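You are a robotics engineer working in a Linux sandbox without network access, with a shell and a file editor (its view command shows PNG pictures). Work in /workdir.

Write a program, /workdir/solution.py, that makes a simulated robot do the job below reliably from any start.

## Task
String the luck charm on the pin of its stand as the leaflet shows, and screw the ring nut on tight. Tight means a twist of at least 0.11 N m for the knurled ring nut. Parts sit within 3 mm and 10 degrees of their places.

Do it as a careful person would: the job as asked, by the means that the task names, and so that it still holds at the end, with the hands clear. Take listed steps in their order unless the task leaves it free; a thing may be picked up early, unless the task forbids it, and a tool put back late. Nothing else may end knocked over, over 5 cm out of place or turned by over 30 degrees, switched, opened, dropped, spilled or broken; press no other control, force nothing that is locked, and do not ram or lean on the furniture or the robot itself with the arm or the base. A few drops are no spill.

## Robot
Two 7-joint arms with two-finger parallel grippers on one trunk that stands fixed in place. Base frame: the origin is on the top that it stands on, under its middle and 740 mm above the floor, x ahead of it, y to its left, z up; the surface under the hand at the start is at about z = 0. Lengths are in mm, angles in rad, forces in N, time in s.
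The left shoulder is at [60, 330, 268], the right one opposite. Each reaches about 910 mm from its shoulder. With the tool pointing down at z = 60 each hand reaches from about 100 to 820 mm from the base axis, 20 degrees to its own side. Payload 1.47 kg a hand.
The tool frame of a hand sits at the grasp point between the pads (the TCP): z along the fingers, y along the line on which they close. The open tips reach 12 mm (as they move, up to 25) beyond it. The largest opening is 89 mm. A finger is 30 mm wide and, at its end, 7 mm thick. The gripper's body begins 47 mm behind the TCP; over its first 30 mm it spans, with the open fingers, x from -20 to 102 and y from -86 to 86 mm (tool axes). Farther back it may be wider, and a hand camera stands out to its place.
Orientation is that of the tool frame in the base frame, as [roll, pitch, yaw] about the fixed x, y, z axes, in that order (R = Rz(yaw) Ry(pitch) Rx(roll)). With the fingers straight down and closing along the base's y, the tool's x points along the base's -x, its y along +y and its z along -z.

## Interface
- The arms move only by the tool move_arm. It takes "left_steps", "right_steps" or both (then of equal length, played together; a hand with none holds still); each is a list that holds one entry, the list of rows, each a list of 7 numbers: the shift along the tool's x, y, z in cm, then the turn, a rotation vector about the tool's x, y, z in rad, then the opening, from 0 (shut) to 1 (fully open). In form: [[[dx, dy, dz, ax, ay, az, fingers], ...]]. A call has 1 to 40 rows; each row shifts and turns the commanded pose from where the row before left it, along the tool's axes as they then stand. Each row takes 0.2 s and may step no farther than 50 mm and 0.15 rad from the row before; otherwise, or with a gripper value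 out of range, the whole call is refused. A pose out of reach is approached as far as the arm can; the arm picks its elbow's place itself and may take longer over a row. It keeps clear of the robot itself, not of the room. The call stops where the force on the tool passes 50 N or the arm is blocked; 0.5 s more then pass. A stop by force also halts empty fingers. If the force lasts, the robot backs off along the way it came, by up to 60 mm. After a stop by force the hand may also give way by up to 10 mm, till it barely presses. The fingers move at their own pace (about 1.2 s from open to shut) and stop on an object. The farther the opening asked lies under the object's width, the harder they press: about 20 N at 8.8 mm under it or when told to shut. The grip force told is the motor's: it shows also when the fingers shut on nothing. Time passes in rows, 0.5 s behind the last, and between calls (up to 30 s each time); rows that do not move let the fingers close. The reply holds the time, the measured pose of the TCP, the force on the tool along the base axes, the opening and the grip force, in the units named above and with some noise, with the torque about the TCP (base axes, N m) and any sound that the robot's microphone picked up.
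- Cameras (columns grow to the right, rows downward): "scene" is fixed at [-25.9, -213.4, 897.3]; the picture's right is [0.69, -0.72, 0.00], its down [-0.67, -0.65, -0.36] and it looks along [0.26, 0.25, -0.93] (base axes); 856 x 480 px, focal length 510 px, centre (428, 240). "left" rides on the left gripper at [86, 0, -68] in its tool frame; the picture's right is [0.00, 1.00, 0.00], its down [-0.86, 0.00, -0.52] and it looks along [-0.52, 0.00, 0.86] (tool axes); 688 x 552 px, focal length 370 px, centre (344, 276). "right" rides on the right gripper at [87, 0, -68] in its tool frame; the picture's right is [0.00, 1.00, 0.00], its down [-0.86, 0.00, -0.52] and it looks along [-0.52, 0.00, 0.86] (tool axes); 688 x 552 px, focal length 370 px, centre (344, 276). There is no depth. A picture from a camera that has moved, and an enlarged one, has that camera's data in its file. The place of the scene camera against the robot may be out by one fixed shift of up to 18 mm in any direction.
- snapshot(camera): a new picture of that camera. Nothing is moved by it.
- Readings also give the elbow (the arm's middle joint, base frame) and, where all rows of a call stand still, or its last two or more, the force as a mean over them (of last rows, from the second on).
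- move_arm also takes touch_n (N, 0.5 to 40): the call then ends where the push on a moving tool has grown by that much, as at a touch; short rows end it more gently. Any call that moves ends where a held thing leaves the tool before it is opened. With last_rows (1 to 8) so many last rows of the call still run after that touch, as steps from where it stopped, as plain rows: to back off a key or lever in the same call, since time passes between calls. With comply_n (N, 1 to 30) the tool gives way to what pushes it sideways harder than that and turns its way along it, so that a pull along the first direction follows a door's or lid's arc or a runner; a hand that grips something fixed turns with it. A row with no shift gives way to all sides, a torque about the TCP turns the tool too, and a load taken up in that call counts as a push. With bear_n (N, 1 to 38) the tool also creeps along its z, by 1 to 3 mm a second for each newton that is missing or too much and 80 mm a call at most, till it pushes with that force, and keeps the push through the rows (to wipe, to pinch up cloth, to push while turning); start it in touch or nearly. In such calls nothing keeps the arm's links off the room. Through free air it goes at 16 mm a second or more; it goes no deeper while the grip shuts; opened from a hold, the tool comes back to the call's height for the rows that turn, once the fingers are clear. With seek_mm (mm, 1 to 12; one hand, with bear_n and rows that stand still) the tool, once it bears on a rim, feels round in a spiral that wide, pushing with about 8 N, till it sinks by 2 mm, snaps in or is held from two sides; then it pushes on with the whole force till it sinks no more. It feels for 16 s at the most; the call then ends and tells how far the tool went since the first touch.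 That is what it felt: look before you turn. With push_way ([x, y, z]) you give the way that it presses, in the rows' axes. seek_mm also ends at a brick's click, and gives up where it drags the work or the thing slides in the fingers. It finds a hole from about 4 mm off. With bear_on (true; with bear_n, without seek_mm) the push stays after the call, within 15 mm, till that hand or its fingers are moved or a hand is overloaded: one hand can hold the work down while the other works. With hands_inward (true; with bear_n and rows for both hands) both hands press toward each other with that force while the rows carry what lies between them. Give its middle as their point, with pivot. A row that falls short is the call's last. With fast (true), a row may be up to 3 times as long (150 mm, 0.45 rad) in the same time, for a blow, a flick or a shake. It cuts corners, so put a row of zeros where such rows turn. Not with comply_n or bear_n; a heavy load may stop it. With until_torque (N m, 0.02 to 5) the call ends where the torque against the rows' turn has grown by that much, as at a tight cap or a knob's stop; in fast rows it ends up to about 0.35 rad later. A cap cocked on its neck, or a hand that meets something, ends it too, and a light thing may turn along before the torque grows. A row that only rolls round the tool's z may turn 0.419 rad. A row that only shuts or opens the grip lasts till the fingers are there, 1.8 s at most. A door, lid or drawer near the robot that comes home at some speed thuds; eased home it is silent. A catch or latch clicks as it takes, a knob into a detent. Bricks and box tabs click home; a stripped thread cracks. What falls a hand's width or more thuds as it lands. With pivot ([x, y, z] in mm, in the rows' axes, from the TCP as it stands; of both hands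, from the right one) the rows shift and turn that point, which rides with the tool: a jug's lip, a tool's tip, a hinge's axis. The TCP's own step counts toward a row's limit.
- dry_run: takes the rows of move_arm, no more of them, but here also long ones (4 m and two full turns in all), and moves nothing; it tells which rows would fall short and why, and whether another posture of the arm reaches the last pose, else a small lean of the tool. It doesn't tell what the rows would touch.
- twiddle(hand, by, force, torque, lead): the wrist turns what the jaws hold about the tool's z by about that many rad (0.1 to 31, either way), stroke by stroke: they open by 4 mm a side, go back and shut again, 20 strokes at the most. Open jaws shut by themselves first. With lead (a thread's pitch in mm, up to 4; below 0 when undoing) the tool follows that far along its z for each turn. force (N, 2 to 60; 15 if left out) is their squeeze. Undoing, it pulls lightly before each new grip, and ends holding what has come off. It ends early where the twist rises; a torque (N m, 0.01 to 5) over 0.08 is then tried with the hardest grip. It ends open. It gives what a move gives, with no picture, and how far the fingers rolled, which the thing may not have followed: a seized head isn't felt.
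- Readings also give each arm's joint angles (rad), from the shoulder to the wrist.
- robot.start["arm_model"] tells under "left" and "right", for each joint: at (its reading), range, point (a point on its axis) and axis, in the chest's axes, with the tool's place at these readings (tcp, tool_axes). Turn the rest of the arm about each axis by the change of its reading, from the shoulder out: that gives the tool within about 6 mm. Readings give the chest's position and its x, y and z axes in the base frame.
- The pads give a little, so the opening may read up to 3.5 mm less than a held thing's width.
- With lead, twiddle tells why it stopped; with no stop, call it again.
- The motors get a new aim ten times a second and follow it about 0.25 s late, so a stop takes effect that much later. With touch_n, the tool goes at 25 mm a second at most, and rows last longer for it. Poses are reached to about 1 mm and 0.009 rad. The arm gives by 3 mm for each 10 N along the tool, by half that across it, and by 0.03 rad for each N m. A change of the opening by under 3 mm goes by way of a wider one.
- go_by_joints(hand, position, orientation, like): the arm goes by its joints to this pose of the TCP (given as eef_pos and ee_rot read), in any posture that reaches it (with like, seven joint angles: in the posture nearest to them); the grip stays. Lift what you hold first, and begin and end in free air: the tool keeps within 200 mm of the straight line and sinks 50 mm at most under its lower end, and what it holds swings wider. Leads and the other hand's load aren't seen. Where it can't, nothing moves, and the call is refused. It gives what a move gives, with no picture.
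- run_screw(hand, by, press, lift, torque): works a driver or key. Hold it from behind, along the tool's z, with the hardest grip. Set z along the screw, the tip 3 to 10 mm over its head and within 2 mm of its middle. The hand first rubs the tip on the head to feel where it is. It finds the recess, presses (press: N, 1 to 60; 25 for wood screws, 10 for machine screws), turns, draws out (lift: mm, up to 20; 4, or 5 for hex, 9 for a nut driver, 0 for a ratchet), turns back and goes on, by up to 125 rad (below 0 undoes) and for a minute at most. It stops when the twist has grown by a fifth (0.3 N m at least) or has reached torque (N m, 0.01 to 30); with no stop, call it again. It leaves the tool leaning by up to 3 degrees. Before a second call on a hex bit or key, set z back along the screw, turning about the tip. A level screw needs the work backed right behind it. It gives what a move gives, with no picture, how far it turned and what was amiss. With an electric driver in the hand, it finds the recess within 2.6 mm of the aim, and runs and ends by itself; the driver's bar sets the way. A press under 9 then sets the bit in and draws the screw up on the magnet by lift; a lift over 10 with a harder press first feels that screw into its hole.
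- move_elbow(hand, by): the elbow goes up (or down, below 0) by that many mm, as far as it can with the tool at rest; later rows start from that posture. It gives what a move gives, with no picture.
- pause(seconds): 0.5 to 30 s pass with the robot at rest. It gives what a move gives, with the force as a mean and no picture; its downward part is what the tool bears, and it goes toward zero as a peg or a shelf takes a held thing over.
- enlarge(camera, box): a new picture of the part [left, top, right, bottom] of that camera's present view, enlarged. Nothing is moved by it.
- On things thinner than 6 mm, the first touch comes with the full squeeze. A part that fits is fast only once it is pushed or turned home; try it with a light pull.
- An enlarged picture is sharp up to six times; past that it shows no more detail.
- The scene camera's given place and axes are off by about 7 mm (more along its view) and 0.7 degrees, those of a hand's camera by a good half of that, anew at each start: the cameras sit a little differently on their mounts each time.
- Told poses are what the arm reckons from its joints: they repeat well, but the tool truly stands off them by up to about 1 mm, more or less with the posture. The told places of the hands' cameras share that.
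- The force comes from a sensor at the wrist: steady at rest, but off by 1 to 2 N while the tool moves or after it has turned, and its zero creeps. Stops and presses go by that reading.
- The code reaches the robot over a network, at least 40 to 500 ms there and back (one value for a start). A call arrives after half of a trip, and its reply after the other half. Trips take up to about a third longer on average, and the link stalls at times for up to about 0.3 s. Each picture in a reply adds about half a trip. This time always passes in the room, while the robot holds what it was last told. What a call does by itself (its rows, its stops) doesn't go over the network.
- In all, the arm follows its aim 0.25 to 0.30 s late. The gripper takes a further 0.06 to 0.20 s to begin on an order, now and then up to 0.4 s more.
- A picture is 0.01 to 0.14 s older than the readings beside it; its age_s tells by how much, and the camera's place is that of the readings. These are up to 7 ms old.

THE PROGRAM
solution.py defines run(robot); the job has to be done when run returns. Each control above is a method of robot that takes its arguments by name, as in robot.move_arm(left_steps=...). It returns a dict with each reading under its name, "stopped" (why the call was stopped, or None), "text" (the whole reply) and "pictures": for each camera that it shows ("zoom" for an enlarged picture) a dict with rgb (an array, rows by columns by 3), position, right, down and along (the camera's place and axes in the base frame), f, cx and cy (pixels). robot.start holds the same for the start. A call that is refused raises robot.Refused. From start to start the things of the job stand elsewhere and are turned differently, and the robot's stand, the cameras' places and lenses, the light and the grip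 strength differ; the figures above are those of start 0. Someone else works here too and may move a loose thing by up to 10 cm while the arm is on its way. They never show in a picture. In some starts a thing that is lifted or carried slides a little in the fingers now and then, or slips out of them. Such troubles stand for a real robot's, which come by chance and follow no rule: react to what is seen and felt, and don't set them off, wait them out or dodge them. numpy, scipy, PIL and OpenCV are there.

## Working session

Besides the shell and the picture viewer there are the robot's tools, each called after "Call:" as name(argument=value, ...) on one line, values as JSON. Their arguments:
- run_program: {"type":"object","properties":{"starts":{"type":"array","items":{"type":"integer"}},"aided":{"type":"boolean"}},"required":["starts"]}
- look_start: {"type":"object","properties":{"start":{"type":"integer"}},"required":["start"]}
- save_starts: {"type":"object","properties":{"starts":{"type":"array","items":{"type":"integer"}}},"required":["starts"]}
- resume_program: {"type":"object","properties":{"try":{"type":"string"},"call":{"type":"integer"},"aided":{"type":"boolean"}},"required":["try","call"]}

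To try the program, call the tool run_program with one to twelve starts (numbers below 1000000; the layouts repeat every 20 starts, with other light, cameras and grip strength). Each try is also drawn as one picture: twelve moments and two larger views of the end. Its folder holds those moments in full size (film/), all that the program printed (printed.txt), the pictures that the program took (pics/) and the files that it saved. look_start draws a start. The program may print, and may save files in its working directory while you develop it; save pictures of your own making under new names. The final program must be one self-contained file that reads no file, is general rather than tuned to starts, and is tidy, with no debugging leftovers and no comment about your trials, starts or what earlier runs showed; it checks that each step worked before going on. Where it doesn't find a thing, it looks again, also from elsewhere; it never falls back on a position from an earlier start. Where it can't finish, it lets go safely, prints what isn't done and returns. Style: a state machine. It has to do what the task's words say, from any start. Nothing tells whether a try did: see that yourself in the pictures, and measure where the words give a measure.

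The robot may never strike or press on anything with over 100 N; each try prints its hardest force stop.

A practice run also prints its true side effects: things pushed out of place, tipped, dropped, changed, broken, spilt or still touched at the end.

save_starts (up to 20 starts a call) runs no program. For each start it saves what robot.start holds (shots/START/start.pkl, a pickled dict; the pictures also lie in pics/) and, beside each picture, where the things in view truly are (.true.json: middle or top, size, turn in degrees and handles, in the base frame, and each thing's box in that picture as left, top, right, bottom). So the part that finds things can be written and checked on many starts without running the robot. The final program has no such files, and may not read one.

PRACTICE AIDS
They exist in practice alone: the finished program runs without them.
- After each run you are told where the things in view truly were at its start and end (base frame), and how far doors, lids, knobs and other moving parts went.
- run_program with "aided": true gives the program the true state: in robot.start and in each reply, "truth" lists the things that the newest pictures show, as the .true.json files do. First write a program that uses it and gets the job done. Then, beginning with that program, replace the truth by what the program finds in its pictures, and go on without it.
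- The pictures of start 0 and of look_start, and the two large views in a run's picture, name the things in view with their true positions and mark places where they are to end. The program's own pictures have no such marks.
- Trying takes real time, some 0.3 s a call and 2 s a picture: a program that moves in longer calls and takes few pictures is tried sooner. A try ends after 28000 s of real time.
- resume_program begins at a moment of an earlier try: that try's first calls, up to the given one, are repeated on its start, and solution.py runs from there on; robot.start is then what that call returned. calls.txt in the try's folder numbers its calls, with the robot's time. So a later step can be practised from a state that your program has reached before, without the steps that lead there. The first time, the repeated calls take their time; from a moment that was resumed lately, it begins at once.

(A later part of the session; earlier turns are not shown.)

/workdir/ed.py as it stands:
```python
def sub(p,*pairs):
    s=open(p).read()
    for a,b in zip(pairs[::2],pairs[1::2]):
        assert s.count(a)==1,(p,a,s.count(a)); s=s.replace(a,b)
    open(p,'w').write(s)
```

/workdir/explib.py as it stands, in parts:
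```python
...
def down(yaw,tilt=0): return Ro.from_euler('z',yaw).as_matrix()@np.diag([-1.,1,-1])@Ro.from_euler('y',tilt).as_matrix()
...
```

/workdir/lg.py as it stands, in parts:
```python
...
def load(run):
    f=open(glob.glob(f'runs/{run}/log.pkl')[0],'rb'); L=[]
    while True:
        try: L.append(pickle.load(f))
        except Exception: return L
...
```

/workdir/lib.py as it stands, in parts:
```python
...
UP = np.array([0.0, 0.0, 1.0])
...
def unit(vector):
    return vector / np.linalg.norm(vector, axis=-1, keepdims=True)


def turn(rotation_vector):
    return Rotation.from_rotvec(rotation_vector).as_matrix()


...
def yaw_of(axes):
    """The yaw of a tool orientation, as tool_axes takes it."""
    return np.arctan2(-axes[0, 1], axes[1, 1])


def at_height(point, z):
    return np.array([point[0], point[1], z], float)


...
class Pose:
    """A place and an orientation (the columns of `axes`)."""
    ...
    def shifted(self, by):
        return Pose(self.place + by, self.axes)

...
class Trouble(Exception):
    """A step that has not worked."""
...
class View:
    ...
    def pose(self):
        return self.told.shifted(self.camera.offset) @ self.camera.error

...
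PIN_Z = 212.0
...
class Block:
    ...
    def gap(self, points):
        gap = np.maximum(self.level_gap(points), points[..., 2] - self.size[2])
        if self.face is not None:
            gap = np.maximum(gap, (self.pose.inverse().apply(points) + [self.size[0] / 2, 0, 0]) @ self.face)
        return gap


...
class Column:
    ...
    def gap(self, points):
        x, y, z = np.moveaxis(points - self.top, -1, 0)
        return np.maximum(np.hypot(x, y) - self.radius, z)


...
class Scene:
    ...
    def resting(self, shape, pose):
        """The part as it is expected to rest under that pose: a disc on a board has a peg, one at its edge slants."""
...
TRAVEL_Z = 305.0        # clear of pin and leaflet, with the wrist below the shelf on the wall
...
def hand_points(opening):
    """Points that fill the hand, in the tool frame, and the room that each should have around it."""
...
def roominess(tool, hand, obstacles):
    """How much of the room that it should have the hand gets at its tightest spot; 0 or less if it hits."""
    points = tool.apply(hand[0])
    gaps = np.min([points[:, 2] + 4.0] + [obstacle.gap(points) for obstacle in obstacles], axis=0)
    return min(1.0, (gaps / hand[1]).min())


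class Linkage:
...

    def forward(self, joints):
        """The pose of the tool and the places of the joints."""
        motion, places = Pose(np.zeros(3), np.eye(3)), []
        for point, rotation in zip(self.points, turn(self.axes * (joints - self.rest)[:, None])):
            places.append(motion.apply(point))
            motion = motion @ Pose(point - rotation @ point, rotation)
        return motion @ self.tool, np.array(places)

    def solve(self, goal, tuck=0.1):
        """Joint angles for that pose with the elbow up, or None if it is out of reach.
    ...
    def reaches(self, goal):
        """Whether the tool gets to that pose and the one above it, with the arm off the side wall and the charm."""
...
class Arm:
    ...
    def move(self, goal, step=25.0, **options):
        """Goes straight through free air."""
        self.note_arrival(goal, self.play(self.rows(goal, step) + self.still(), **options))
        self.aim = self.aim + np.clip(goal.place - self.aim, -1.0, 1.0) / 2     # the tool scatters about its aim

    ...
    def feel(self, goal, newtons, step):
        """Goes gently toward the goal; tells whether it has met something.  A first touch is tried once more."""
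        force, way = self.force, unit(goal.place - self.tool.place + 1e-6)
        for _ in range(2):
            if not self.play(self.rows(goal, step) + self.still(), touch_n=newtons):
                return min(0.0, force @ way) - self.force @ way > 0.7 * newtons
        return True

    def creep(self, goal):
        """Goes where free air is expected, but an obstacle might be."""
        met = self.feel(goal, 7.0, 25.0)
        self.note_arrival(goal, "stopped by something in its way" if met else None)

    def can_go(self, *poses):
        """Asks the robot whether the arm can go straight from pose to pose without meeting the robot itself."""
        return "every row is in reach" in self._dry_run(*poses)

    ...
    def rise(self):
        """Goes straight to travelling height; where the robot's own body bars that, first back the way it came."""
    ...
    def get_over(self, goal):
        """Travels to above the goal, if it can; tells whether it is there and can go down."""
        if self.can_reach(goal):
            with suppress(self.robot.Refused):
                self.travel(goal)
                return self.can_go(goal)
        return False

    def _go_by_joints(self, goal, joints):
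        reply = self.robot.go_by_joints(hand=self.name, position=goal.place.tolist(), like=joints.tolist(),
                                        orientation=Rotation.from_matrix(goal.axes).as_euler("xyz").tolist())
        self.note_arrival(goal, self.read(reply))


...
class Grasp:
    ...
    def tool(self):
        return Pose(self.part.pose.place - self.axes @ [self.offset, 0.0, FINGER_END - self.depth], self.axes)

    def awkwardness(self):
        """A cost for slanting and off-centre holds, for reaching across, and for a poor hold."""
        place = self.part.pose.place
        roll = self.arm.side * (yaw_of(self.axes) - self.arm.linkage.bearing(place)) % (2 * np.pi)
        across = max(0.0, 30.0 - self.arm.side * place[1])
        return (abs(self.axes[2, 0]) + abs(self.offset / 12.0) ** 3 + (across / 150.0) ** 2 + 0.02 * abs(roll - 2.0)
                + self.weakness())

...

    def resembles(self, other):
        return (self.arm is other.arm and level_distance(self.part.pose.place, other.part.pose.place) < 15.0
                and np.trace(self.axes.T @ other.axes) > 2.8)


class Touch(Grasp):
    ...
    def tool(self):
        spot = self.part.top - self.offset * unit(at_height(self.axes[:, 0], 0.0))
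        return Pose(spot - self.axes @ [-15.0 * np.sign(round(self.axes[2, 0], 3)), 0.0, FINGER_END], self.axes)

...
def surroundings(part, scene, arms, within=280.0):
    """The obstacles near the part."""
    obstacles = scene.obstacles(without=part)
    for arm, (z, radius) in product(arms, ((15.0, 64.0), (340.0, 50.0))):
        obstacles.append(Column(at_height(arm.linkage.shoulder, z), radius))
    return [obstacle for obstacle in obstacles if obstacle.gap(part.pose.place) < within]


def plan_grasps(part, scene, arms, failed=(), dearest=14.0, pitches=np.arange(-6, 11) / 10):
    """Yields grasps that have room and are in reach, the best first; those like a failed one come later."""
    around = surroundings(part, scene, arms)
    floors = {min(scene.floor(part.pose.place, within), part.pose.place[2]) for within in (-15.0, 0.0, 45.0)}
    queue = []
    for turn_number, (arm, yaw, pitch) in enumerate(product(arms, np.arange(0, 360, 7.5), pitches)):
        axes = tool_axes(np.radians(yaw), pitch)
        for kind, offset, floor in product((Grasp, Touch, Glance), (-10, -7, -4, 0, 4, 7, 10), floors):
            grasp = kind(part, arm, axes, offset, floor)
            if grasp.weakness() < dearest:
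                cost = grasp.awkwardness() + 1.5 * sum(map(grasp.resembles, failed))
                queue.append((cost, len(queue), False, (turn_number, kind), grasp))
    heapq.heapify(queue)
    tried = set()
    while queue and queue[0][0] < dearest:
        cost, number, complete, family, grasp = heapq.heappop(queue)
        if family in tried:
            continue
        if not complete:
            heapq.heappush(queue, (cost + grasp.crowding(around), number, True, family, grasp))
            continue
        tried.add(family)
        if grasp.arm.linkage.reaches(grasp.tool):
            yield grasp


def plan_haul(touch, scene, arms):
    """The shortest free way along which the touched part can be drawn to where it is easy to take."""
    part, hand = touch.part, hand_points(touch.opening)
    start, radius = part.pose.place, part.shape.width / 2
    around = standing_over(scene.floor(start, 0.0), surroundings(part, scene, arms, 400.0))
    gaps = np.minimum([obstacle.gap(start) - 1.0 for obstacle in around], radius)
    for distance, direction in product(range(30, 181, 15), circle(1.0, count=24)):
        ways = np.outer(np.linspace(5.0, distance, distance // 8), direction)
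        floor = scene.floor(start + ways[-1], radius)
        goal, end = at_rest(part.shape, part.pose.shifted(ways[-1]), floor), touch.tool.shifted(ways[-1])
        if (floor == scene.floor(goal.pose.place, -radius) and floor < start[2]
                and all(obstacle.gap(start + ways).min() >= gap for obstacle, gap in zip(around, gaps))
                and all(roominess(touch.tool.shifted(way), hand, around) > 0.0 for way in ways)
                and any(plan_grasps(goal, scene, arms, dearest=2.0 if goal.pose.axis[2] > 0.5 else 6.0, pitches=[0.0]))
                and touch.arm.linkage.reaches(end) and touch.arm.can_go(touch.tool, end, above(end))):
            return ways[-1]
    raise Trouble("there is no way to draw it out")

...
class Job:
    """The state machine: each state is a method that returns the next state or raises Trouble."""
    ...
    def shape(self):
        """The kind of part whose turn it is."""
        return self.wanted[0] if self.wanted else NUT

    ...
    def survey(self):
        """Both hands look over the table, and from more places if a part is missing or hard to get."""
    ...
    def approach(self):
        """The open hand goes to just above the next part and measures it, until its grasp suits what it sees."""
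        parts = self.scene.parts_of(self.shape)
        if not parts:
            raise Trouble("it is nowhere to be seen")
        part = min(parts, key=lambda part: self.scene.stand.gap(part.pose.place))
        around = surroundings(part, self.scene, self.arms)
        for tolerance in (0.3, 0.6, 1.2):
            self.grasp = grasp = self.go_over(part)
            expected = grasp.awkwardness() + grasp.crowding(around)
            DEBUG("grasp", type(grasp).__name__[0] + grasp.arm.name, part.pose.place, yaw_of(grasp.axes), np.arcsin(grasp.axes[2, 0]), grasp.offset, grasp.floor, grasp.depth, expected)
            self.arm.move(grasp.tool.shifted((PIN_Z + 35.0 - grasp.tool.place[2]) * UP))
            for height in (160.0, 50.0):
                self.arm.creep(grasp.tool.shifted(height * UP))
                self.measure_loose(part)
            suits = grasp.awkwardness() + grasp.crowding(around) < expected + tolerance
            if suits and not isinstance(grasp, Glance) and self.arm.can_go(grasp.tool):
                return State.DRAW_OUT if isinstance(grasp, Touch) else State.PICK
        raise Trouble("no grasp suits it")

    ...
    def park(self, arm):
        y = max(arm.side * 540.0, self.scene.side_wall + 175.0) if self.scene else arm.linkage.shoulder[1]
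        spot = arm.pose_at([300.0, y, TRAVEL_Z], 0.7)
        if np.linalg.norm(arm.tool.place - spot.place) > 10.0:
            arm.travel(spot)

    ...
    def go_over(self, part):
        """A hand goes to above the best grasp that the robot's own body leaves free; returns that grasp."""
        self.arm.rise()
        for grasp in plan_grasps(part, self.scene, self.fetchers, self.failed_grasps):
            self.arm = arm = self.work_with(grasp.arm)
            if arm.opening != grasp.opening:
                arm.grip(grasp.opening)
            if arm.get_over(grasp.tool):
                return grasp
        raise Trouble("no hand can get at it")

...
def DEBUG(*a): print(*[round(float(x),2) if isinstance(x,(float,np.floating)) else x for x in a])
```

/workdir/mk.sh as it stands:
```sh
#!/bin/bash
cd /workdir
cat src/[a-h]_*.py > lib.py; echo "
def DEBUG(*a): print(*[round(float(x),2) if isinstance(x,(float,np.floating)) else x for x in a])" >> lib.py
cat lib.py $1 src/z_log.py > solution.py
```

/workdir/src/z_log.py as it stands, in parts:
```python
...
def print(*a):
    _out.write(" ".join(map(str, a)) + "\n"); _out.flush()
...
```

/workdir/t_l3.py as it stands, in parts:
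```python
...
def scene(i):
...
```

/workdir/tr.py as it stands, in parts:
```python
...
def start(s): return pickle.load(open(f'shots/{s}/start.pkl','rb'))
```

```bash
cd /workdir && cat lg.py; cat > t_208.py <<'E'
import pickle,re,sys
from lib import *
np.set_printoptions(precision=2,suppress=True,linewidth=200)
L=[]
with open('runs/%s/log.pkl'%sys.argv[1],'rb') as f:
    try:
        while 1: L.append(pickle.load(f))
    except EOFError: pass
cur=L[0][2]
for n,(name,k,r,tag) in enumerate(L):
    if name=='dry_run':
        h='left' if 'left_steps' in k else 'right'
        p=Pose(np.array(cur[h+'_eef_pos']),Rotation.from_euler('xyz',cur[h+'_ee_rot']).as_matrix()); p0=p
        for row in k[h+'_steps'][0]: p=p@Pose(10*np.array(row[:3]),turn(row[3:6]))
        t=r['text']; res='OK' if 'every' in t else 'POST' if 'another' in t else 'no'
        why=re.findall(r'meet the (\S+)',t); sh=re.findall(r'short by ([\d.]+)',t)
        if p.place[2]<70 and (res!='no' or len(sys.argv)>2): print(n,h[0],p.place.round(),'yaw %.0f pitch %.1f'%(np.degrees(yaw_of(p.axes)),np.arcsin(p.axes[2,0])),res,why,sh,'from',p0.place.round(),cur['right_eef_pos'])
    elif 'left_eef_pos' in r: cur=r
E
python3 t_208.py 031_start208; python3 t_208.py 031_start208 all | grep " l " | awk '{for(i=1;i<=NF;i++) if($i=="yaw") printf "%s/%s ", $(i+1), $(i+3)}' | cut -c1-2500
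```

```text
import pickle,cv2,glob,numpy as np
np.set_printoptions(precision=2,suppress=True,linewidth=200)
def load(run):
    f=open(glob.glob(f'runs/{run}/log.pkl')[0],'rb'); L=[]
    while True:
        try: L.append(pickle.load(f))
        except Exception: return L
def pic(p): return dict(p,rgb=cv2.imdecode(p['rgb'],1))
class FakeRobot:
    def __init__(s,L): s.start=dict(L[0][2],pictures={k:pic(p) for k,p in L[0][2]['pictures'].items()})
def views(run,lib,cal=True):
    L=load(run); rb=FakeRobot(L); A={h:lib.Arm(rb,h) for h in('left','right')}; V=[]
    for i,(n,k,r,t) in enumerate(L):
        if 'left_width' in r:
            for a in A.values(): a.read(r)
        if n in('snapshot','enlarge') and k['camera']!='scene':
            v=A[k['camera']]._view(pic(list(r['pictures'].values())[0])); v.tag=t; v.kind=n; v.hand=k['camera']; v.n=i; v.truth=r.get('truth'); V.append(v)
    if cal:
        for h,a in A.items():
            S=[v for v in V if v.hand==h and v.kind=='snapshot'][:6]
            if len(S)>3: a.camera.learn_colours(S); a.camera.learn_mount(S)
    return L,A,V
def draw(v,shape,pose,crop=True):
    im=np.clip(v.rgb*v.camera.balance,0,255).astype(np.uint8)[...,::-1].copy()
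    P=[shape.outline(pose,v,0.6)[0]]; b=shape.bore_rim(pose,v)
    if b: P.append(b[0])
    q=v.project(np.concatenate(P))
    k=1
    if crop:
        c=(q.min(0)+q.max(0))/2; h=max(np.ptp(q,axis=0))*0.62+4; k=276/h
        im=cv2.warpAffine(im,np.array([[k,0,344-k*c[0]],[0,k,276-k*c[1]]]),(688,552),flags=cv2.INTER_CUBIC); q=(q-c)*k+[344,276]
    for u in q: cv2.circle(im,tuple((u*16).round().astype(int).tolist()),28,(255,0,255),-1,cv2.LINE_AA,4)
    return im
def episodes(V):
    """views grouped per fetched part"""
    E=[]; last=None
    for v in V:
        if v.tag.startswith('SURVEY'): continue
        st,n=v.tag.split(' ',1)
        if st=='APPROACH' and last!='APPROACH': E.append(dict(name=n))
        E[-1].setdefault(st,[]).append(v); last=st
    return E
def bgr(v,g=1): return np.clip(v.rgb*v.camera.balance*g,0,255).astype(np.uint8)[...,::-1].copy()
30 r [ 128. -256.   31.] yaw -112 pitch -0.5 OK [] [] from [ 300. -330.  306.] [299.8, -329.5, 305.6]
31 r [ 128. -256.   31.] yaw -120 pitch -0.5 OK [] [] from [ 300. -330.  306.] [299.8, -329.5, 305.6]
32 r [ 129. -256.   31.] yaw -128 pitch -0.5 OK [] [] from [ 300. -330.  306.] [299.8, -329.5, 305.6]
33 r [ 129. -257.   31.] yaw -135 pitch -0.5 OK [] [] from [ 300. -330.  306.] [299.8, -329.5, 305.6]
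34 r [ 130. -257.   31.] yaw -142 pitch -0.5 POST ["robot's"] ['9.0'] from [ 300. -330.  306.] [299.8, -329.5, 305.6]
35 r [ 130. -258.   31.] yaw -150 pitch -0.5 POST ["robot's"] ['14.0'] from [ 300. -330.  306.] [299.8, -329.5, 305.6]
37 r [ 127. -252.   31.] yaw -98 pitch -0.5 POST ["robot's"] ['7.0'] from [ 300. -330.  306.] [299.8, -329.5, 305.6]
38 r [ 128. -252.   31.] yaw -105 pitch -0.5 OK [] [] from [ 300. -330.  306.] [299.8, -329.5, 305.6]
39 r [ 134. -258.   31.] yaw -165 pitch -0.5 POST ["robot's"] ['14.0'] from [ 300. -330.  306.] [299.8, -329.5, 305.6]
41 r [ 134. -258.   31.] yaw -165 pitch -0.5 POST ["robot's"] ['39.0'] from [ 134. -258.  305.] [133.6, -257.7, 305.0]
42 r [ 128. -257.   31.] yaw -120 pitch -0.6 POST ["robot's"] ['6.0'] from [ 134. -258.  305.] [133.6, -257.7, 305.0]
43 r [ 128. -257.   31.] yaw -128 pitch -0.6 POST ["robot's"] ['36.0'] from [ 134. -258.  305.] [133.6, -257.7, 305.0]
44 r [ 129. -257.   31.] yaw -135 pitch -0.6 POST ["robot's"] ['37.0'] from [ 134. -258.  305.] [133.6, -257.7, 305.0]
45 r [ 129. -258.   31.] yaw -142 pitch -0.6 POST ["robot's"] ['38.0'] from [ 134. -258.  305.] [133.6, -257.7, 305.0]
46 r [ 128. -253.   31.] yaw -105 pitch -0.6 POST ["robot's"] ['22.0'] from [ 134. -258.  305.] [133.6, -257.7, 305.0]
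47 r [ 129. -253.   31.] yaw -112 pitch -0.6 POST ["robot's"] ['14.0'] from [ 134. -258.  305.] [133.6, -257.7, 305.0]
73 l [ 127. -259.   31.] yaw -135 pitch -0.4 OK [] [] from [300. 540. 305.] [300.3, -520.0, 305.2]
74 l [ 127. -258.   31.] yaw -128 pitch -0.4 OK [] [] from [300. 540. 305.] [300.3, -520.0, 305.2]
75 l [ 127. -258.   31.] yaw -120 pitch -0.4 OK [] [] from [300. 540. 305.] [300.3, -520.0, 305.2]
76 l [ 127. -258.   31.] yaw -112 pitch -0.4 OK [] [] from [300. 540. 305.] [300.3, -520.0, 305.2]
80 l [ 127. -255.   31.] yaw -105 pitch -0.4 OK [] [] from [300. 540. 305.] [300.3, -520.0, 305.2]
82 l [ 137. -257.   30.] yaw -165 pitch -0.3 OK [] [] from [300. 540. 305.] [300.3, -520.0, 305.2]
86 l [ 127. -255.   31.] yaw -97 pitch -0.4 OK [] [] from [485. 160. 305.] [300.3, -520.0, 305.2]
89 l [ 137. -259.   30.] yaw -172 pitch -0.3 OK [] [] from [485. 160. 304.] [300.3, -520.0, 305.2]
96 l [ 136. -260.   31.] yaw 180 pitch -0.4 OK [] [] from [485. 160. 306.] [300.3, -520.0, 305.2]
100 l [ 130. -258.   31.] yaw -150 pitch -0.5 OK [] [] from [485. 160. 306.] [300.3, -520.0, 305.2]
101 l [ 130. -257.   31.] yaw -142 pitch -0.5 OK [] [] from [485. 160. 306.] [300.3, -520.0, 305.2]
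102 l [ 129. -257.   31.] yaw -135 pitch -0.5 OK [] [] from [485. 160. 306.] [300.3, -520.0, 305.2]
103 l [ 129. -256.   31.] yaw -127 pitch -0.5 OK [] [] from [485. 160. 306.] [300.3, -520.0, 305.2]
104 l [ 128. -256.   31.] yaw -120 pitch -0.5 OK [] [] from [485. 160. 306.] [300.3, -520.0, 305.2]
105 l [ 128. -256.   31.] yaw -112 pitch -0.5 OK [] [] from [485. 160. 306.] [300.3, -520.0, 305.2]
110 l [ 134. -258.   31.] yaw -165 pitch -0.5 OK [] [] from [485. 160. 305.] [300.3, -520.0, 305.2]
111 l [ 128. -252.   31.] yaw -105 pitch -0.5 OK [] [] from [485. 160. 305.] [300.3, -520.0, 305.2]
112 l [ 127. -252.   31.] yaw -98 pitch -0.5 OK [] [] from [485. 160. 305.] [300.3, -520.0, 305.2]
120 l [ 129. -257.   31.] yaw -135 pitch -0.6 OK [] [] from [485. 160. 305.] [300.3, -520.0, 305.2]
121 l [ 128. -257.   31.] yaw -128 pitch -0.6 OK [] [] from [485. 160. 305.] [300.3, -520.0, 305.2]
122 l [ 129. -258.   31.] yaw -143 pitch -0.6 OK [] [] from [485. 160. 305.] [300.3, -520.0, 305.2]
123 l [ 128. -257.   31.] yaw -120 pitch -0.6 OK [] [] from [485. 160. 305.] [300.3, -520.0, 305.2]
124 l [ 129. -253.   31.] yaw -112 pitch -0.6 OK [] [] from [485. 160. 305.] [300.3, -520.0, 305.2]
134 l [ 129. -258.   31.] yaw -150 pitch -0.6 OK [] [] from [485. 160. 305.] [300.3, -520.0, 305.2]
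136 l [ 138. -262.   31.] yaw 172 pitch -0.5 OK [] [] from [485. 160. 305.] [300.3, -520.0, 305.2]
143 l [ 121. -248.   31.] yaw -67 pitch -0.5 OK [] [] from [485. 160. 305.] [300.3, -520.0, 305.2]
147 l [ 122. -250.   31.] yaw 112 pitch 0.6 OK [] [] from [485. 160. 305.] [300.3, -520.0, 305.2]
164 l [ 133. -255.   30.] yaw 37 pitch 0.8 OK [] [] from [485. 160. 305.] [300.3, -520.0, 305.2]
165 l [ 132. -254.   30.] yaw 45 pitch 0.8 OK [] [] from [485. 160. 305.] [300.3, -520.0, 305.2]
166 l [ 131. -253.   30.] yaw 52 pitch 0.8 OK [] [] from [485. 160. 305.] [300.3, -520.0, 305.2]
171 l [ 130. -253.   30.] yaw 60 pitch 0.8 OK [] [] from [485. 160. 305.] [300.3, -520.0, 305.2]
175 l [ 133. -256.   30.] yaw 30 pitch 0.8 OK [] [] from [485. 160. 305.] [300.3, -520.0, 305.2]
178 l [ 129. -252.   30.] yaw 68 pitch 0.8 OK [] [] from [485. 160. 305.] [300.3, -520.0, 305.2]
181 l [ 121. -247.   31.] yaw -68 pitch -0.4 OK [] [] from [485. 160. 305.] [300.3, -520.0, 305.2]
182 l [ 138. -255.   30.] yaw 23 pitch 0.8 OK [] [] from [485. 160. 305.] [300.3, -520.0, 305.2]
186 l [ 129. -248.   30.] yaw 75 pitch 0.8 OK [] [] from [485. 160. 305.] [300.3, -520.0, 305.2]
187 l [ 138. -257.   30.] yaw 15 pitch 0.8 OK [] [] from [485. 160. 305.] [300.3, -520.0, 305.2]
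188 l [ 138. -258.   30.] yaw 7 pitch 0.8 OK [] [] from [485. 160. 305.] [300.3, -520.0, 305.2]
189 l [ 128. -248.   30.] yaw 83 pitch 0.8 OK [] [] from [485. 160. 305.] [300.3, -520.0, 305.2]
195 l [ 135. -255.   29.] yaw 30 pitch 0.9 OK [] [] from [485. 160. 305.] [300.3, -520.0, 305.2]
196 l [ 136. -256.   29.] yaw 23 pitch 0.9 OK [] [] from [485. 160. 305.] [300.3, -520.0, 305.2]
197 l [ 133. -253.   29.] yaw 45 pitch 0.9 OK [] [] from [485. 160. 305.] [300.3, -520.0, 305.2]
199 l [ 132. -252.   29.] yaw 53 pitch 0.9 OK [] [] from [485. 160. 305.] [300.3, -520.0, 305.2]
201 l [ 131. -251.   29.] yaw 60 pitch 0.9 OK [] [] from [485. 160. 305.] [300.3, -520.0, 305.2]
203 l [ 134. -254.   29.] yaw 38 pitch 0.9 OK [] [] from [485. 160. 305.] [300.3, -520.0, 305.2]
204 l [ 130. -250.   29.] yaw 67 pitch 0.9 OK [] [] from [485. 160. 305.] [300.3, -520.0, 305.2]
206 l [ 129. -250.   29.] yaw 75 pitch 0.9 OK [] [] from [485. 160. 305.] [300.3, -520.0, 305.2]
207 l [ 127. -250.   29.] yaw 82 pitch 0.9 OK [] [] from [485. 160. 305.] [300.3, -520.0, 305.2]
209 l [ 126. -250.   29.] yaw 90 pitch 0.9 OK [] [] from [485. 160. 305.] [300.3, -520.0, 305.2]
216 l [ 118. -246.   31.] yaw 120 pitch 0.6 OK [] [] from [485. 160. 305.] [300.3, -520.0, 305.2]
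217 l [ 119. -248.   31.] yaw 120 pitch 0.7 OK [] [] from [485. 160. 305.] [300.3, -520.0, 305.2]
232 l [ 136. -250.   31.] yaw 45 pitch 0.7 OK [] [] from [486. 160. 305.] [300.3, -520.0, 305.2]
240 l [ 131. -248.   28.] yaw 67 pitch 1.0 OK [] [] from [486. 160. 305.] [300.3, -520.0, 305.2]
243 l [ 129. -248.   28.] yaw 75 pitch 1.0 OK [] [] from [486. 160. 305.] [300.3, -520.0, 305.2]
245 l [ 128. -248.   28.] yaw 83 pitch 1.0 OK [] [] from [ 340. -146.  305.] [300.3, -520.0, 305.2]
246 l [ 126. -247.   28.] yaw 90 pitch 1.0 POST ["robot's"] ['14.0'] from [ 340. -146.  305.] [300.3, -520.0, 305.2]
249 l [ 134. -249.   31.] yaw 53 pitch 0.7 OK [] [] from [ 340. -147.  305.] [300.3, -520.0, 305.2]
259 l [ 137. -252.   31.] yaw 38 pitch 0.7 OK [] [] from [ 340. -147.  305.] [300.3, -520.0, 305.2]
264 l [ 117. -245.   31.] yaw -60 pitch -0.5 POST ["robot's"] ['9.0'] from [ 340. -147.  305.] [300.3, -520.0, 305.2]
266 l [ 132. -249.   28.] yaw 60 pitch 1.0 OK [] [] from [ 340. -147.  305.] [300.3, -520.0, 305.2]
267 l [ 137. -254.   28.] yaw 30 pitch 1.0 OK [] [] from [ 340. -147.  305.] [300.3, -520.0, 305.2]
271 l [ 133. -248.   31.] yaw 60 pitch 0.7 OK [] [] from [ 340. -147.  305.] [300.3, -520.0, 305.2]
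272 l [ 126. -246.   31.] yaw 90 pitch 0.7 OK [] [] from [ 340. -147.  305.] [300.3, -520.0, 305.2]
283 l [ 138. -253.   31.] yaw 30 pitch 0.7 OK [] [] from [ 340. -147.  306.] [300.3, -520.0, 305.2]
284 l [ 140. -258.   31.] yaw 7 pitch 0.7 OK [] [] from [ 340. -147.  306.] [300.3, -520.0, 305.2]
289 l [ 131. -247.   31.] yaw 68 pitch 0.7 OK [] [] from [ 340. -147.  305.] [300.3, -520.0, 305.2]
290 l [ 128. -246.   31.] yaw 83 pitch 0.7 OK [] [] from [ 340. -147.  305.] [300.3, -520.0, 305.2]
294 l [ 142. -260.   31.] yaw 0 pitch 0.6 OK [] [] from [ 340. -147.  305.] [300.3, -520.0, 305.2]
295 l [ 139. -255.   31.] yaw 23 pitch 0.7 OK [] [] from [ 340. -147.  305.] [300.3, -520.0, 305.2]
296 l [ 139. -256.   31.] yaw 15 pitch 0.7 OK [] [] from [ 340. -147.  305.] [300.3, -520.0, 305.2]
297 l [ 130. -247.   31.] yaw 75 pitch 0.7 OK [] [] from [ 340. -147.  305.] [300.3, -520.0, 305.2]
333 l [ 134. -250.   28.] yaw 52 pitch 1.0 OK [] [] from [300. 540. 305.] [300.3, -519.9, 305.2]
336 l [ 126. -244.   31.] yaw 90 pitch 0.6 OK [] [] from [300. 540. 305.] [300.3, -519.9, 305.2]
340 l [ 136. -252.   28.] yaw 37 pitch 1.0 OK [] [] from [300. 540. 305.] [300.3, -519.9, 305.2]
344 l [ 135. -251.   28.] yaw 45 pitch 1.0 OK [] [] from [300. 540. 305.] [300.3, -519.9, 305.2]
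398 l [ 128. -260.   66.] yaw -15 pitch 0.6 OK [] [] from [300. 540. 305.] [300.3, -519.9, 305.1]
401 l [ 128. -260.   66.] yaw 180 pitch -0.6 OK [] [] from [501. 143. 304.] [300.1, -520.2, 305.2]
412 l [ 128. -260.   66.] yaw 165 pitch -0.6 OK [] [] from [501. 143. 304.] [300.1, -520.2, 305.2]
414 l [ 124. -256.   66.] yaw 112 pitch 0.7 OK [] [] from [501. 143. 304.] [300.1, -520.2, 305.2]
427 l [ 133. -253.   64.] yaw 45 pitch 0.9 OK [] [] from [422. -79. 305.] [300.3, -520.0, 305.1]
434 l [ 136. -260.   64.] yaw 0 pitch 0.9 POST ['other'] ['7.0'] from [ 270. -181.  306.] [300.2, -520.0, 305.1]
437 l [ 136. -261.   64.] yaw -8 pitch 0.9 POST ['other'] ['15.0'] from [ 270. -181.  306.] [300.2, -520.0, 305.1]
448 l [ 120. -252.   64.] yaw 128 pitch 0.9 POST ['other'] ['19.0'] from [ 270. -181.  306.] [300.2, -520.0, 305.1]
452 l [ 138. -255.   63.] yaw 22 pitch 1.0 POST ['other'] ['9.0'] from [ 246. -198.  305.] [300.3, -519.9, 305.2]
455 l [ 139. -258.   63.] yaw 8 pitch 1.0 POST ['other'] ['19.0'] from [ 196. -201.  305.] [300.3, -519.9, 305.2]
456 l [ 132. -249.   63.] yaw 60 pitch 1.0 POST ['other'] ['13.0'] from [ 196. -201.  305.] [300.3, -519.9, 305.2]
457 l [ 139. -260.   63.] yaw 0 pitch 1.0 POST ['other'] ['10.0'] from [ 196. -201.  305.] [300.3, -519.9, 305.2]
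458 l [ 131. -248.   63.] yaw 68 pitch 1.0 POST ['other'] ['13.0'] from [ 196. -201.  305.] [300.3, -519.9, 305.2]
459 l [ 139. -262.   63.] yaw -8 pitch 1.0 POST ['other'] ['18.0'] from [ 196. -201.  305.] [300.3, -519.9, 305.2]
460 l [ 129. -248.   63.] yaw 75 pitch 1.0 POST ['other'] ['13.0'] from [ 196. -201.  305.] [300.3, -519.9, 305.2]
463 l [ 124. -247.   63.] yaw 97 pitch 1.0 POST ['other'] ['3.0'] from [ 196. -201.  305.] [300.3, -519.9, 305.2]
470 l [ 125. -258.   66.] yaw 112 pitch 0.6 OK [] [] from [299. 540. 304.] [300.4, -519.9, 305.2]
473 l [ 133. -260.   65.] yaw -0 pitch 0.8 OK [] [] from [299. 540. 304.] [300.4, -519.9, 305.2]
480 l [ 134. -250.   63.] yaw 53 pitch 1.0 OK [] [] from [484. 147. 305.] [300.4, -519.9, 305.1]
481 l [ 133. -259.   65.] yaw 8 pitch 0.8 OK [] [] from [484. 147. 305.] [300.4, -519.9, 305.1]
487 l [ 137. -254.   63.] yaw 30 pitch 1.0 OK [] [] from [484. 147. 305.] [300.4, -519.9, 305.1]
489 l [ 128. -260.   66.] yaw -7 pitch 0.6 OK [] [] from [484. 147. 305.] [300.4, -519.9, 305.1]
-135/-0.2 -135/-0.3 -128/-0.3 -142/-0.3 -128/-0.2 -120/-0.3 -143/-0.2 -150/-0.3 -120/-0.2 -112/-0.3 -157/-0.3 -150/-0.2 -150/-0.4 -142/-0.4 -135/-0.4 -128/-0.4 -120/-0.4 -112/-0.4 -105/-0.3 -165/-0.4 -158/-0.4 -105/-0.4 -165/-0.3 -112/-0.2 -97/-0.4 -97/-0.3 -172/-0.3 -135/-0.1 -128/-0.1 -158/-0.2 180/-0.3 180/-0.4 -172/-0.4 -158/-0.5 -150/-0.5 -142/-0.5 -135/-0.5 -127/-0.5 -120/-0.5 -112/-0.5 172/-0.4 -142/-0.1 -165/-0.5 -105/-0.5 -98/-0.5 -173/-0.5 -105/-0.2 105/0.4 -120/-0.1 -165/-0.2 -135/-0.6 -128/-0.6 -143/-0.6 -120/-0.6 -112/-0.6 172/-0.3 -8/0.3 -8/0.4 -15/0.5 -180/-0.5 165/-0.5 105/0.5 -150/-0.6 172/-0.5 -98/-0.2 -15/0.6 105/0.6 113/0.5 -67/-0.5 -172/-0.2 112/0.6 -180/-0.2 -15/0.4 165/-0.4 -150/-0.1 -15/0.7 113/0.7 -7/0.5 105/0.7 98/0.3 105/0.3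 -7/0.6 37/0.8 45/0.8 52/0.8 -158/-0.6 98/0.2 112/0.8 -7/0.7 60/0.8 -7/0.8 105/0.8 98/0.8 30/0.8 97/0.4 -0/0.8 68/0.8 112/0.4 -68/-0.4 23/0.8 90/0.8 75/0.8 15/0.8 7/0.8 83/0.8 -112/-0.1 120/0.8 30/0.9 23/0.9 45/0.9 15/0.9 53/0.9 7/0.9 60/0.9 -0/0.9 38/0.9 67/0.9 -8/0.9 75/0.9 82/0.9 97/0.7 90/0.9 98/0.9 105/0.9 113/0.9 165/-0.6 180/-0.6 120/0.6 120/0.7 -7/0.2 -15/0.3 172/-0.2 120/0.9 165/-0.3 98/0.5 -165/-0.6 -172/-0.6 45/0.7 97/0.6 172/-0.6 22/1.0 15/1.0 8/1.0 0/1.0 67/1.0 -7/1.0 -157/-0.1 75/1.0 83/1.0 90/1.0 98/1.0 53/0.7 105/1.0 -22/0.4 158/-0.4 0/0.2 0/0.7 38/0.7 180/-0.1 120/0.5 -60/-0.5 60/1.0 30/1.0 0/0.1 0/0.3 60/0.7 90/0.7 128/0.9 112/1.0 120/1.0 112/0.3 -67/-0.3 105/0.2 30/0.7 7/0.7 0/0.4 127/1.0 68/0.7 83/0.7 128/0.8 120/0.4 -60/-0.4 0/0.6 23/0.7 15/0.7 75/0.7 -0/0.5 -22/0.3 158/-0.3 52/1.0 128/0.7 90/0.6 -52/-0.6 128/0.6 37/1.0 135/1.0 45/1.0 -53/-0.5 128/0.5 135/0.9 -143/-0.4 -135/-0.4 -128/-0.4 -120/-0.4 -150/-0.4 -180/-0.5 -172/-0.5 -165/-0.5 -158/-0.5 -150/-0.5 -142/-0.5 -135/-0.5 -128/-0.5 -120/-0.5 -112/-0.5 -105/-0.5 -97/-0.5 -112/-0.4 -15/0.6 172/-0.6 180/-0.6 -173/-0.6 -165/-0.6 -158/-0.6 -150/-0.6 -143/-0.6 -135/-0.6 -128/-0.6 -120/-0.6 -112/-0.6 -105/-0.6 165/-0.6 -15/0.7 112/0.7 -158/-0.4 45/0.8 53/0.8 38/0.8 105/0.8 112/0.8 120/0.8 -8/0.8 105/0.7 30/0.9 22/0.9 45/0.9 15/0.9 53/0.9 38/0.9 7/0.9 60/0.9 0/0.9 68/0.9 120/0.7 -8/0.9 75/0.9 105/0.6 83/0.9 90/0.9 98/0.9 105/0.9 60/0.8 112/0.9 120/0.9 172/-0.5 128/0.9 98/0.8 128/0.8 22/1.0 15/1.0 8/1.0 60/1.0 0/1.0 68/1.0 -8/1.0 75/1.0 82/1.0 90/1.0 97/1.0 105/1.0 -105/-0.4 128/1.0 30/0.8 112/0.6 135/1.0 -0/0.8 -165/-0.4 68/0.8 90/0.8 -7/0.7 23/0.8 53/1.0 8/0.8 135/0.9 75/0.8 82/0.8 -98/-0.4 15/0.8 30/1.0 -8/0.5 -7/0.6 -173/-0.4 105/0.5 -135/
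```

```bash
cd /workdir && for s in 209 213; do grep -B12 -A2 pause runs/029_start$s/calls.txt | tr '\n' ';'; echo; done; grep -n "above(\|TRAVEL_Z\|get_over\|\.rise()" src/[a-h]_*.py | cut -c1-150
```

```text
384 580.9 s dry_run;385 581.3 s dry_run;386 581.7 s dry_run;387 582.1 s dry_run;388 582.5 s dry_run;389 582.9 s dry_run;390 586.2 s move_arm;391 589.4 s go_by_joints;392 589.8 s dry_run;393 591.3 s move_arm;394 591.7 s enlarge;395 593.8 s move_arm;396 596.6 s pause;397 597.0 s dry_run;398 598.5 s move_arm;
180 256.1 s dry_run;181 256.2 s dry_run;182 256.3 s dry_run;183 259.1 s move_arm;184 260.9 s go_by_joints;185 261.9 s go_by_joints;186 263.1 s go_by_joints;187 264.9 s go_by_joints;188 265.0 s dry_run;189 267.0 s move_arm;190 267.0 s enlarge;191 267.9 s move_arm;192 270.4 s pause;193 270.5 s dry_run;194 271.7 s move_arm;
src/e_arm.py:6:TRAVEL_Z = 305.0        # clear of pin and leaflet, with the wrist below the shelf on the wall
src/e_arm.py:9:def above(pose):
src/e_arm.py:10:    return Pose(at_height(pose.place, TRAVEL_Z), pose.axes)
src/e_arm.py:86:        for pose, tuck in ((goal, 0.0), (above(goal), 0.1)):
src/e_arm.py:103:        return self.solve(above(tool))
src/e_arm.py:113:            ease = min(min(roominess(tool, hand, barriers), 3.0 - abs(tool.place[2] - TRAVEL_Z) / 10.0)
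src/e_arm.py:238:        if abs(self.tool.place[2] - TRAVEL_Z) > 10.0:
src/e_arm.py:240:                if self.can_go(above(self.tool)):
src/e_arm.py:244:            self.move(above(self.tool))
src/e_arm.py:248:        self.rise()
src/e_arm.py:249:        joints = self.linkage.solve(above(goal))
src/e_arm.py:254:        self._go_by_joints(above(goal), joints)
src/e_arm.py:257:    def get_over(self, goal):
src/f_grasp.py:162:                and touch.arm.linkage.reaches(end) and touch.arm.can_go(touch.tool, end, above(end))):
src/g_job.py:190:        stations = next((stations for stations in self.plan_pin_stations() if arm.get_over(stations[0])), None)
src/g_job.py:285:        self.arm.rise()
src/g_job.py:291:        tool = next((tool for tool in self.plan_rests() if self.skim_to(tool) or arm.get_over(tool)), None)
src/g_job.py:323:        spot = arm.pose_at([300.0, y, TRAVEL_Z], 0.7)
src/g_job.py:334:        self.arm.rise()
src/g_job.py:339:            if arm.get_over(grasp.tool):
src/g_job.py:350:                if arm.can_go(last, goal, above(goal)):
src/g_job.py:406:            arm.travel(arm.pose_at([x, arm.side * y, TRAVEL_Z], roll, pitch))
```

```bash
cd /workdir && cp -r src /tmp/src_v2 && python3 - <<'E'
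from ed import sub
sub('src/e_arm.py',
'''below the shelf on the wall


def above(pose):
    return Pose(at_height(pose.place, TRAVEL_Z), pose.axes)
''','''below the shelf on the wall
SHOULDER_ROOM = 175.0   # how far from the middle of a shoulder a hand can go down past it
''',
'''    def forward(self, joints):
''','''    def above(self, pose, z=TRAVEL_Z):
        """The pose at that height on the way up from this one: straight up, but slanting out from under a shoulder."""
        way = UP
        if pose.place[2] < TRAVEL_Z / 2:
            out = at_height(pose.place - self.shoulder * [1.0, self.side * np.sign(pose.place[1]), 1.0], 0.0)
            way = UP + unit(out) * max(0.0, SHOULDER_ROOM - np.linalg.norm(out)) / (TRAVEL_Z - pose.place[2])
        return pose.shifted((z - pose.place[2]) * way)

    def forward(self, joints):
''',
'(above(goal), 0.1)','(self.above(goal), 0.1)',
'self.solve(above(tool))','self.solve(self.above(tool))',
'self.can_go(above(self.tool))','self.can_go(self.linkage.above(self.tool))',
'self.move(above(self.tool))','self.move(self.linkage.above(self.tool))',
'''        self.rise()
        joints = self.linkage.solve(above(goal))
''','''        self.rise()
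        goal = self.linkage.above(goal)
        joints = self.linkage.solve(goal)
''',
'self._go_by_joints(above(goal), joints)','self._go_by_joints(goal, joints)',
'''    def get_over(self, goal):
        """Travels to above the goal, if it can; tells whether it is there and can go down."""''',
'''    def get_over(self, goal, *further):
        """Travels to above the goal, if it can; tells whether it is there and can go down, and on from there."""''',
'return self.can_go(goal)\n','return self.can_go(goal, *further)\n')
sub('src/f_grasp.py',
'''    def resembles(self, other):
        return (self.arm''','''    def has_way_in(self, obstacles):
        way = (self.arm.linkage.above(self.tool, z) for z in np.linspace(self.tool.place[2] + 30.0, TRAVEL_Z, 9))
        return all(roominess(tool, hand_points(self.opening), obstacles) > 0.0 for tool in way)

    def resembles(self, other):
        return (self.arm''',
'if grasp.arm.linkage.reaches(grasp.tool):','if grasp.arm.linkage.reaches(grasp.tool) and grasp.has_way_in(around):',
'''    part, hand = touch.part, hand_points(touch.opening)''','''    arm, part, hand = touch.arm, touch.part, hand_points(touch.opening)''',
'and touch.arm.linkage.reaches(end) and touch.arm.can_go(touch.tool, end, above(end))):','and arm.linkage.reaches(end) and arm.can_go(touch.tool, end, arm.linkage.above(end))):')
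sub('src/g_job.py',
'self.arm.move(grasp.tool.shifted((PIN_Z + 35.0 - grasp.tool.place[2]) * UP))','self.arm.move(self.arm.linkage.above(grasp.tool, PIN_Z + 35.0))',
'self.arm.creep(grasp.tool.shifted(height * UP))','self.arm.creep(self.arm.linkage.above(grasp.tool, grasp.tool.place[2] + height))',
'self.arm.can_go(grasp.tool):','self.arm.can_go(grasp.tool.shifted(44.0 * UP), grasp.tool):',
'arm.get_over(stations[0])','arm.get_over(*stations[:2])',
'arm.can_go(last, goal, above(goal))','arm.can_go(last, goal, arm.linkage.above(goal))',
'''        raise Trouble("no hand can get at it")''','''        self.setbacks += 3      # the same search seldom ends otherwise
        raise Trouble("no hand can get at it")''')
E
cat > src/x_ghost.py <<'E'


# dev: reach for imaginary parts round the arm bases and the mast
import random
def _ghosts(self):
    rnd = random.Random(str(self.robot.start['left_eef_pos']) + str(GHOST_SEED))
    self.survey()
    self.measure_loose = lambda part: None
    while _time.time() - _T0 < GHOST_SECONDS:
        self.finished = rnd.choice([0, 3, 6, 7, 7]); shape = self.shape
        if rnd.random() < GHOST_ARM:
            side, r, a = rnd.choice([-1, 1]), rnd.uniform(82, 150), np.radians(rnd.uniform(-100, 90))
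            p = np.array([60 + r * np.cos(a), side * (330 + r * np.sin(a)), 0.0])
        else:
            r, a = rnd.uniform(70, 130), np.radians(rnd.uniform(-70, 70)); p = np.array([r * np.cos(a), r * np.sin(a), 0.0])
        part = self.scene.resting(shape, Pose(p, np.eye(3)))
        if p[0] < 42 or min(o.gap(at_height(p, 1.0)) for o in surroundings(part, self.scene, self.arms)) < 18: continue
        self.scene.parts_of = lambda shape: [part]
        n0, t0, self.failed_grasps, notes = self.robot.n, _time.time(), [], []
        for attempt in range(3):
            try:
                self.grasp = None
                state = self.approach(); arm, tool = self.arm, self.grasp.tool
                arm.move(tool.shifted(44.0 * UP)); arm.creep(tool.shifted(7.0 * UP)); arm.feel(tool, 4.0, 1.2)
                notes.append('%s %s p%.1f c%.1f e%.0f' % (state.name, arm.name, np.arcsin(tool.axes[2, 0]), self.grasp.awkwardness(), np.linalg.norm(arm.tool.place - tool.place)))
                arm.move(arm.tool.shifted(25.0 * UP), step=4.0); self.park(arm); notes.append('OK'); break
            except (Trouble, self.robot.Refused) as e:
                notes.append('!!#%d %s' % (self.robot.n, e))
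                if self.grasp: self.failed_grasps.append(self.grasp)
                self.arm.rise()
                if 'no hand' in str(e): break
        DEBUG('GHOST', shape.name[:4], p[:2].round(), 'r%d a%d' % (r, np.degrees(a)), '#%d+%d %ds' % (n0, self.robot.n - n0, _time.time() - t0), *notes)
Job.run = _ghosts
GHOST_SEED, GHOST_SECONDS, GHOST_ARM = 1, 800, 0.75
E
./mk.sh src/x_ghost.py; python3 -m pyflakes lib.py
```

```text
python3.13: No module named pyflakes
```

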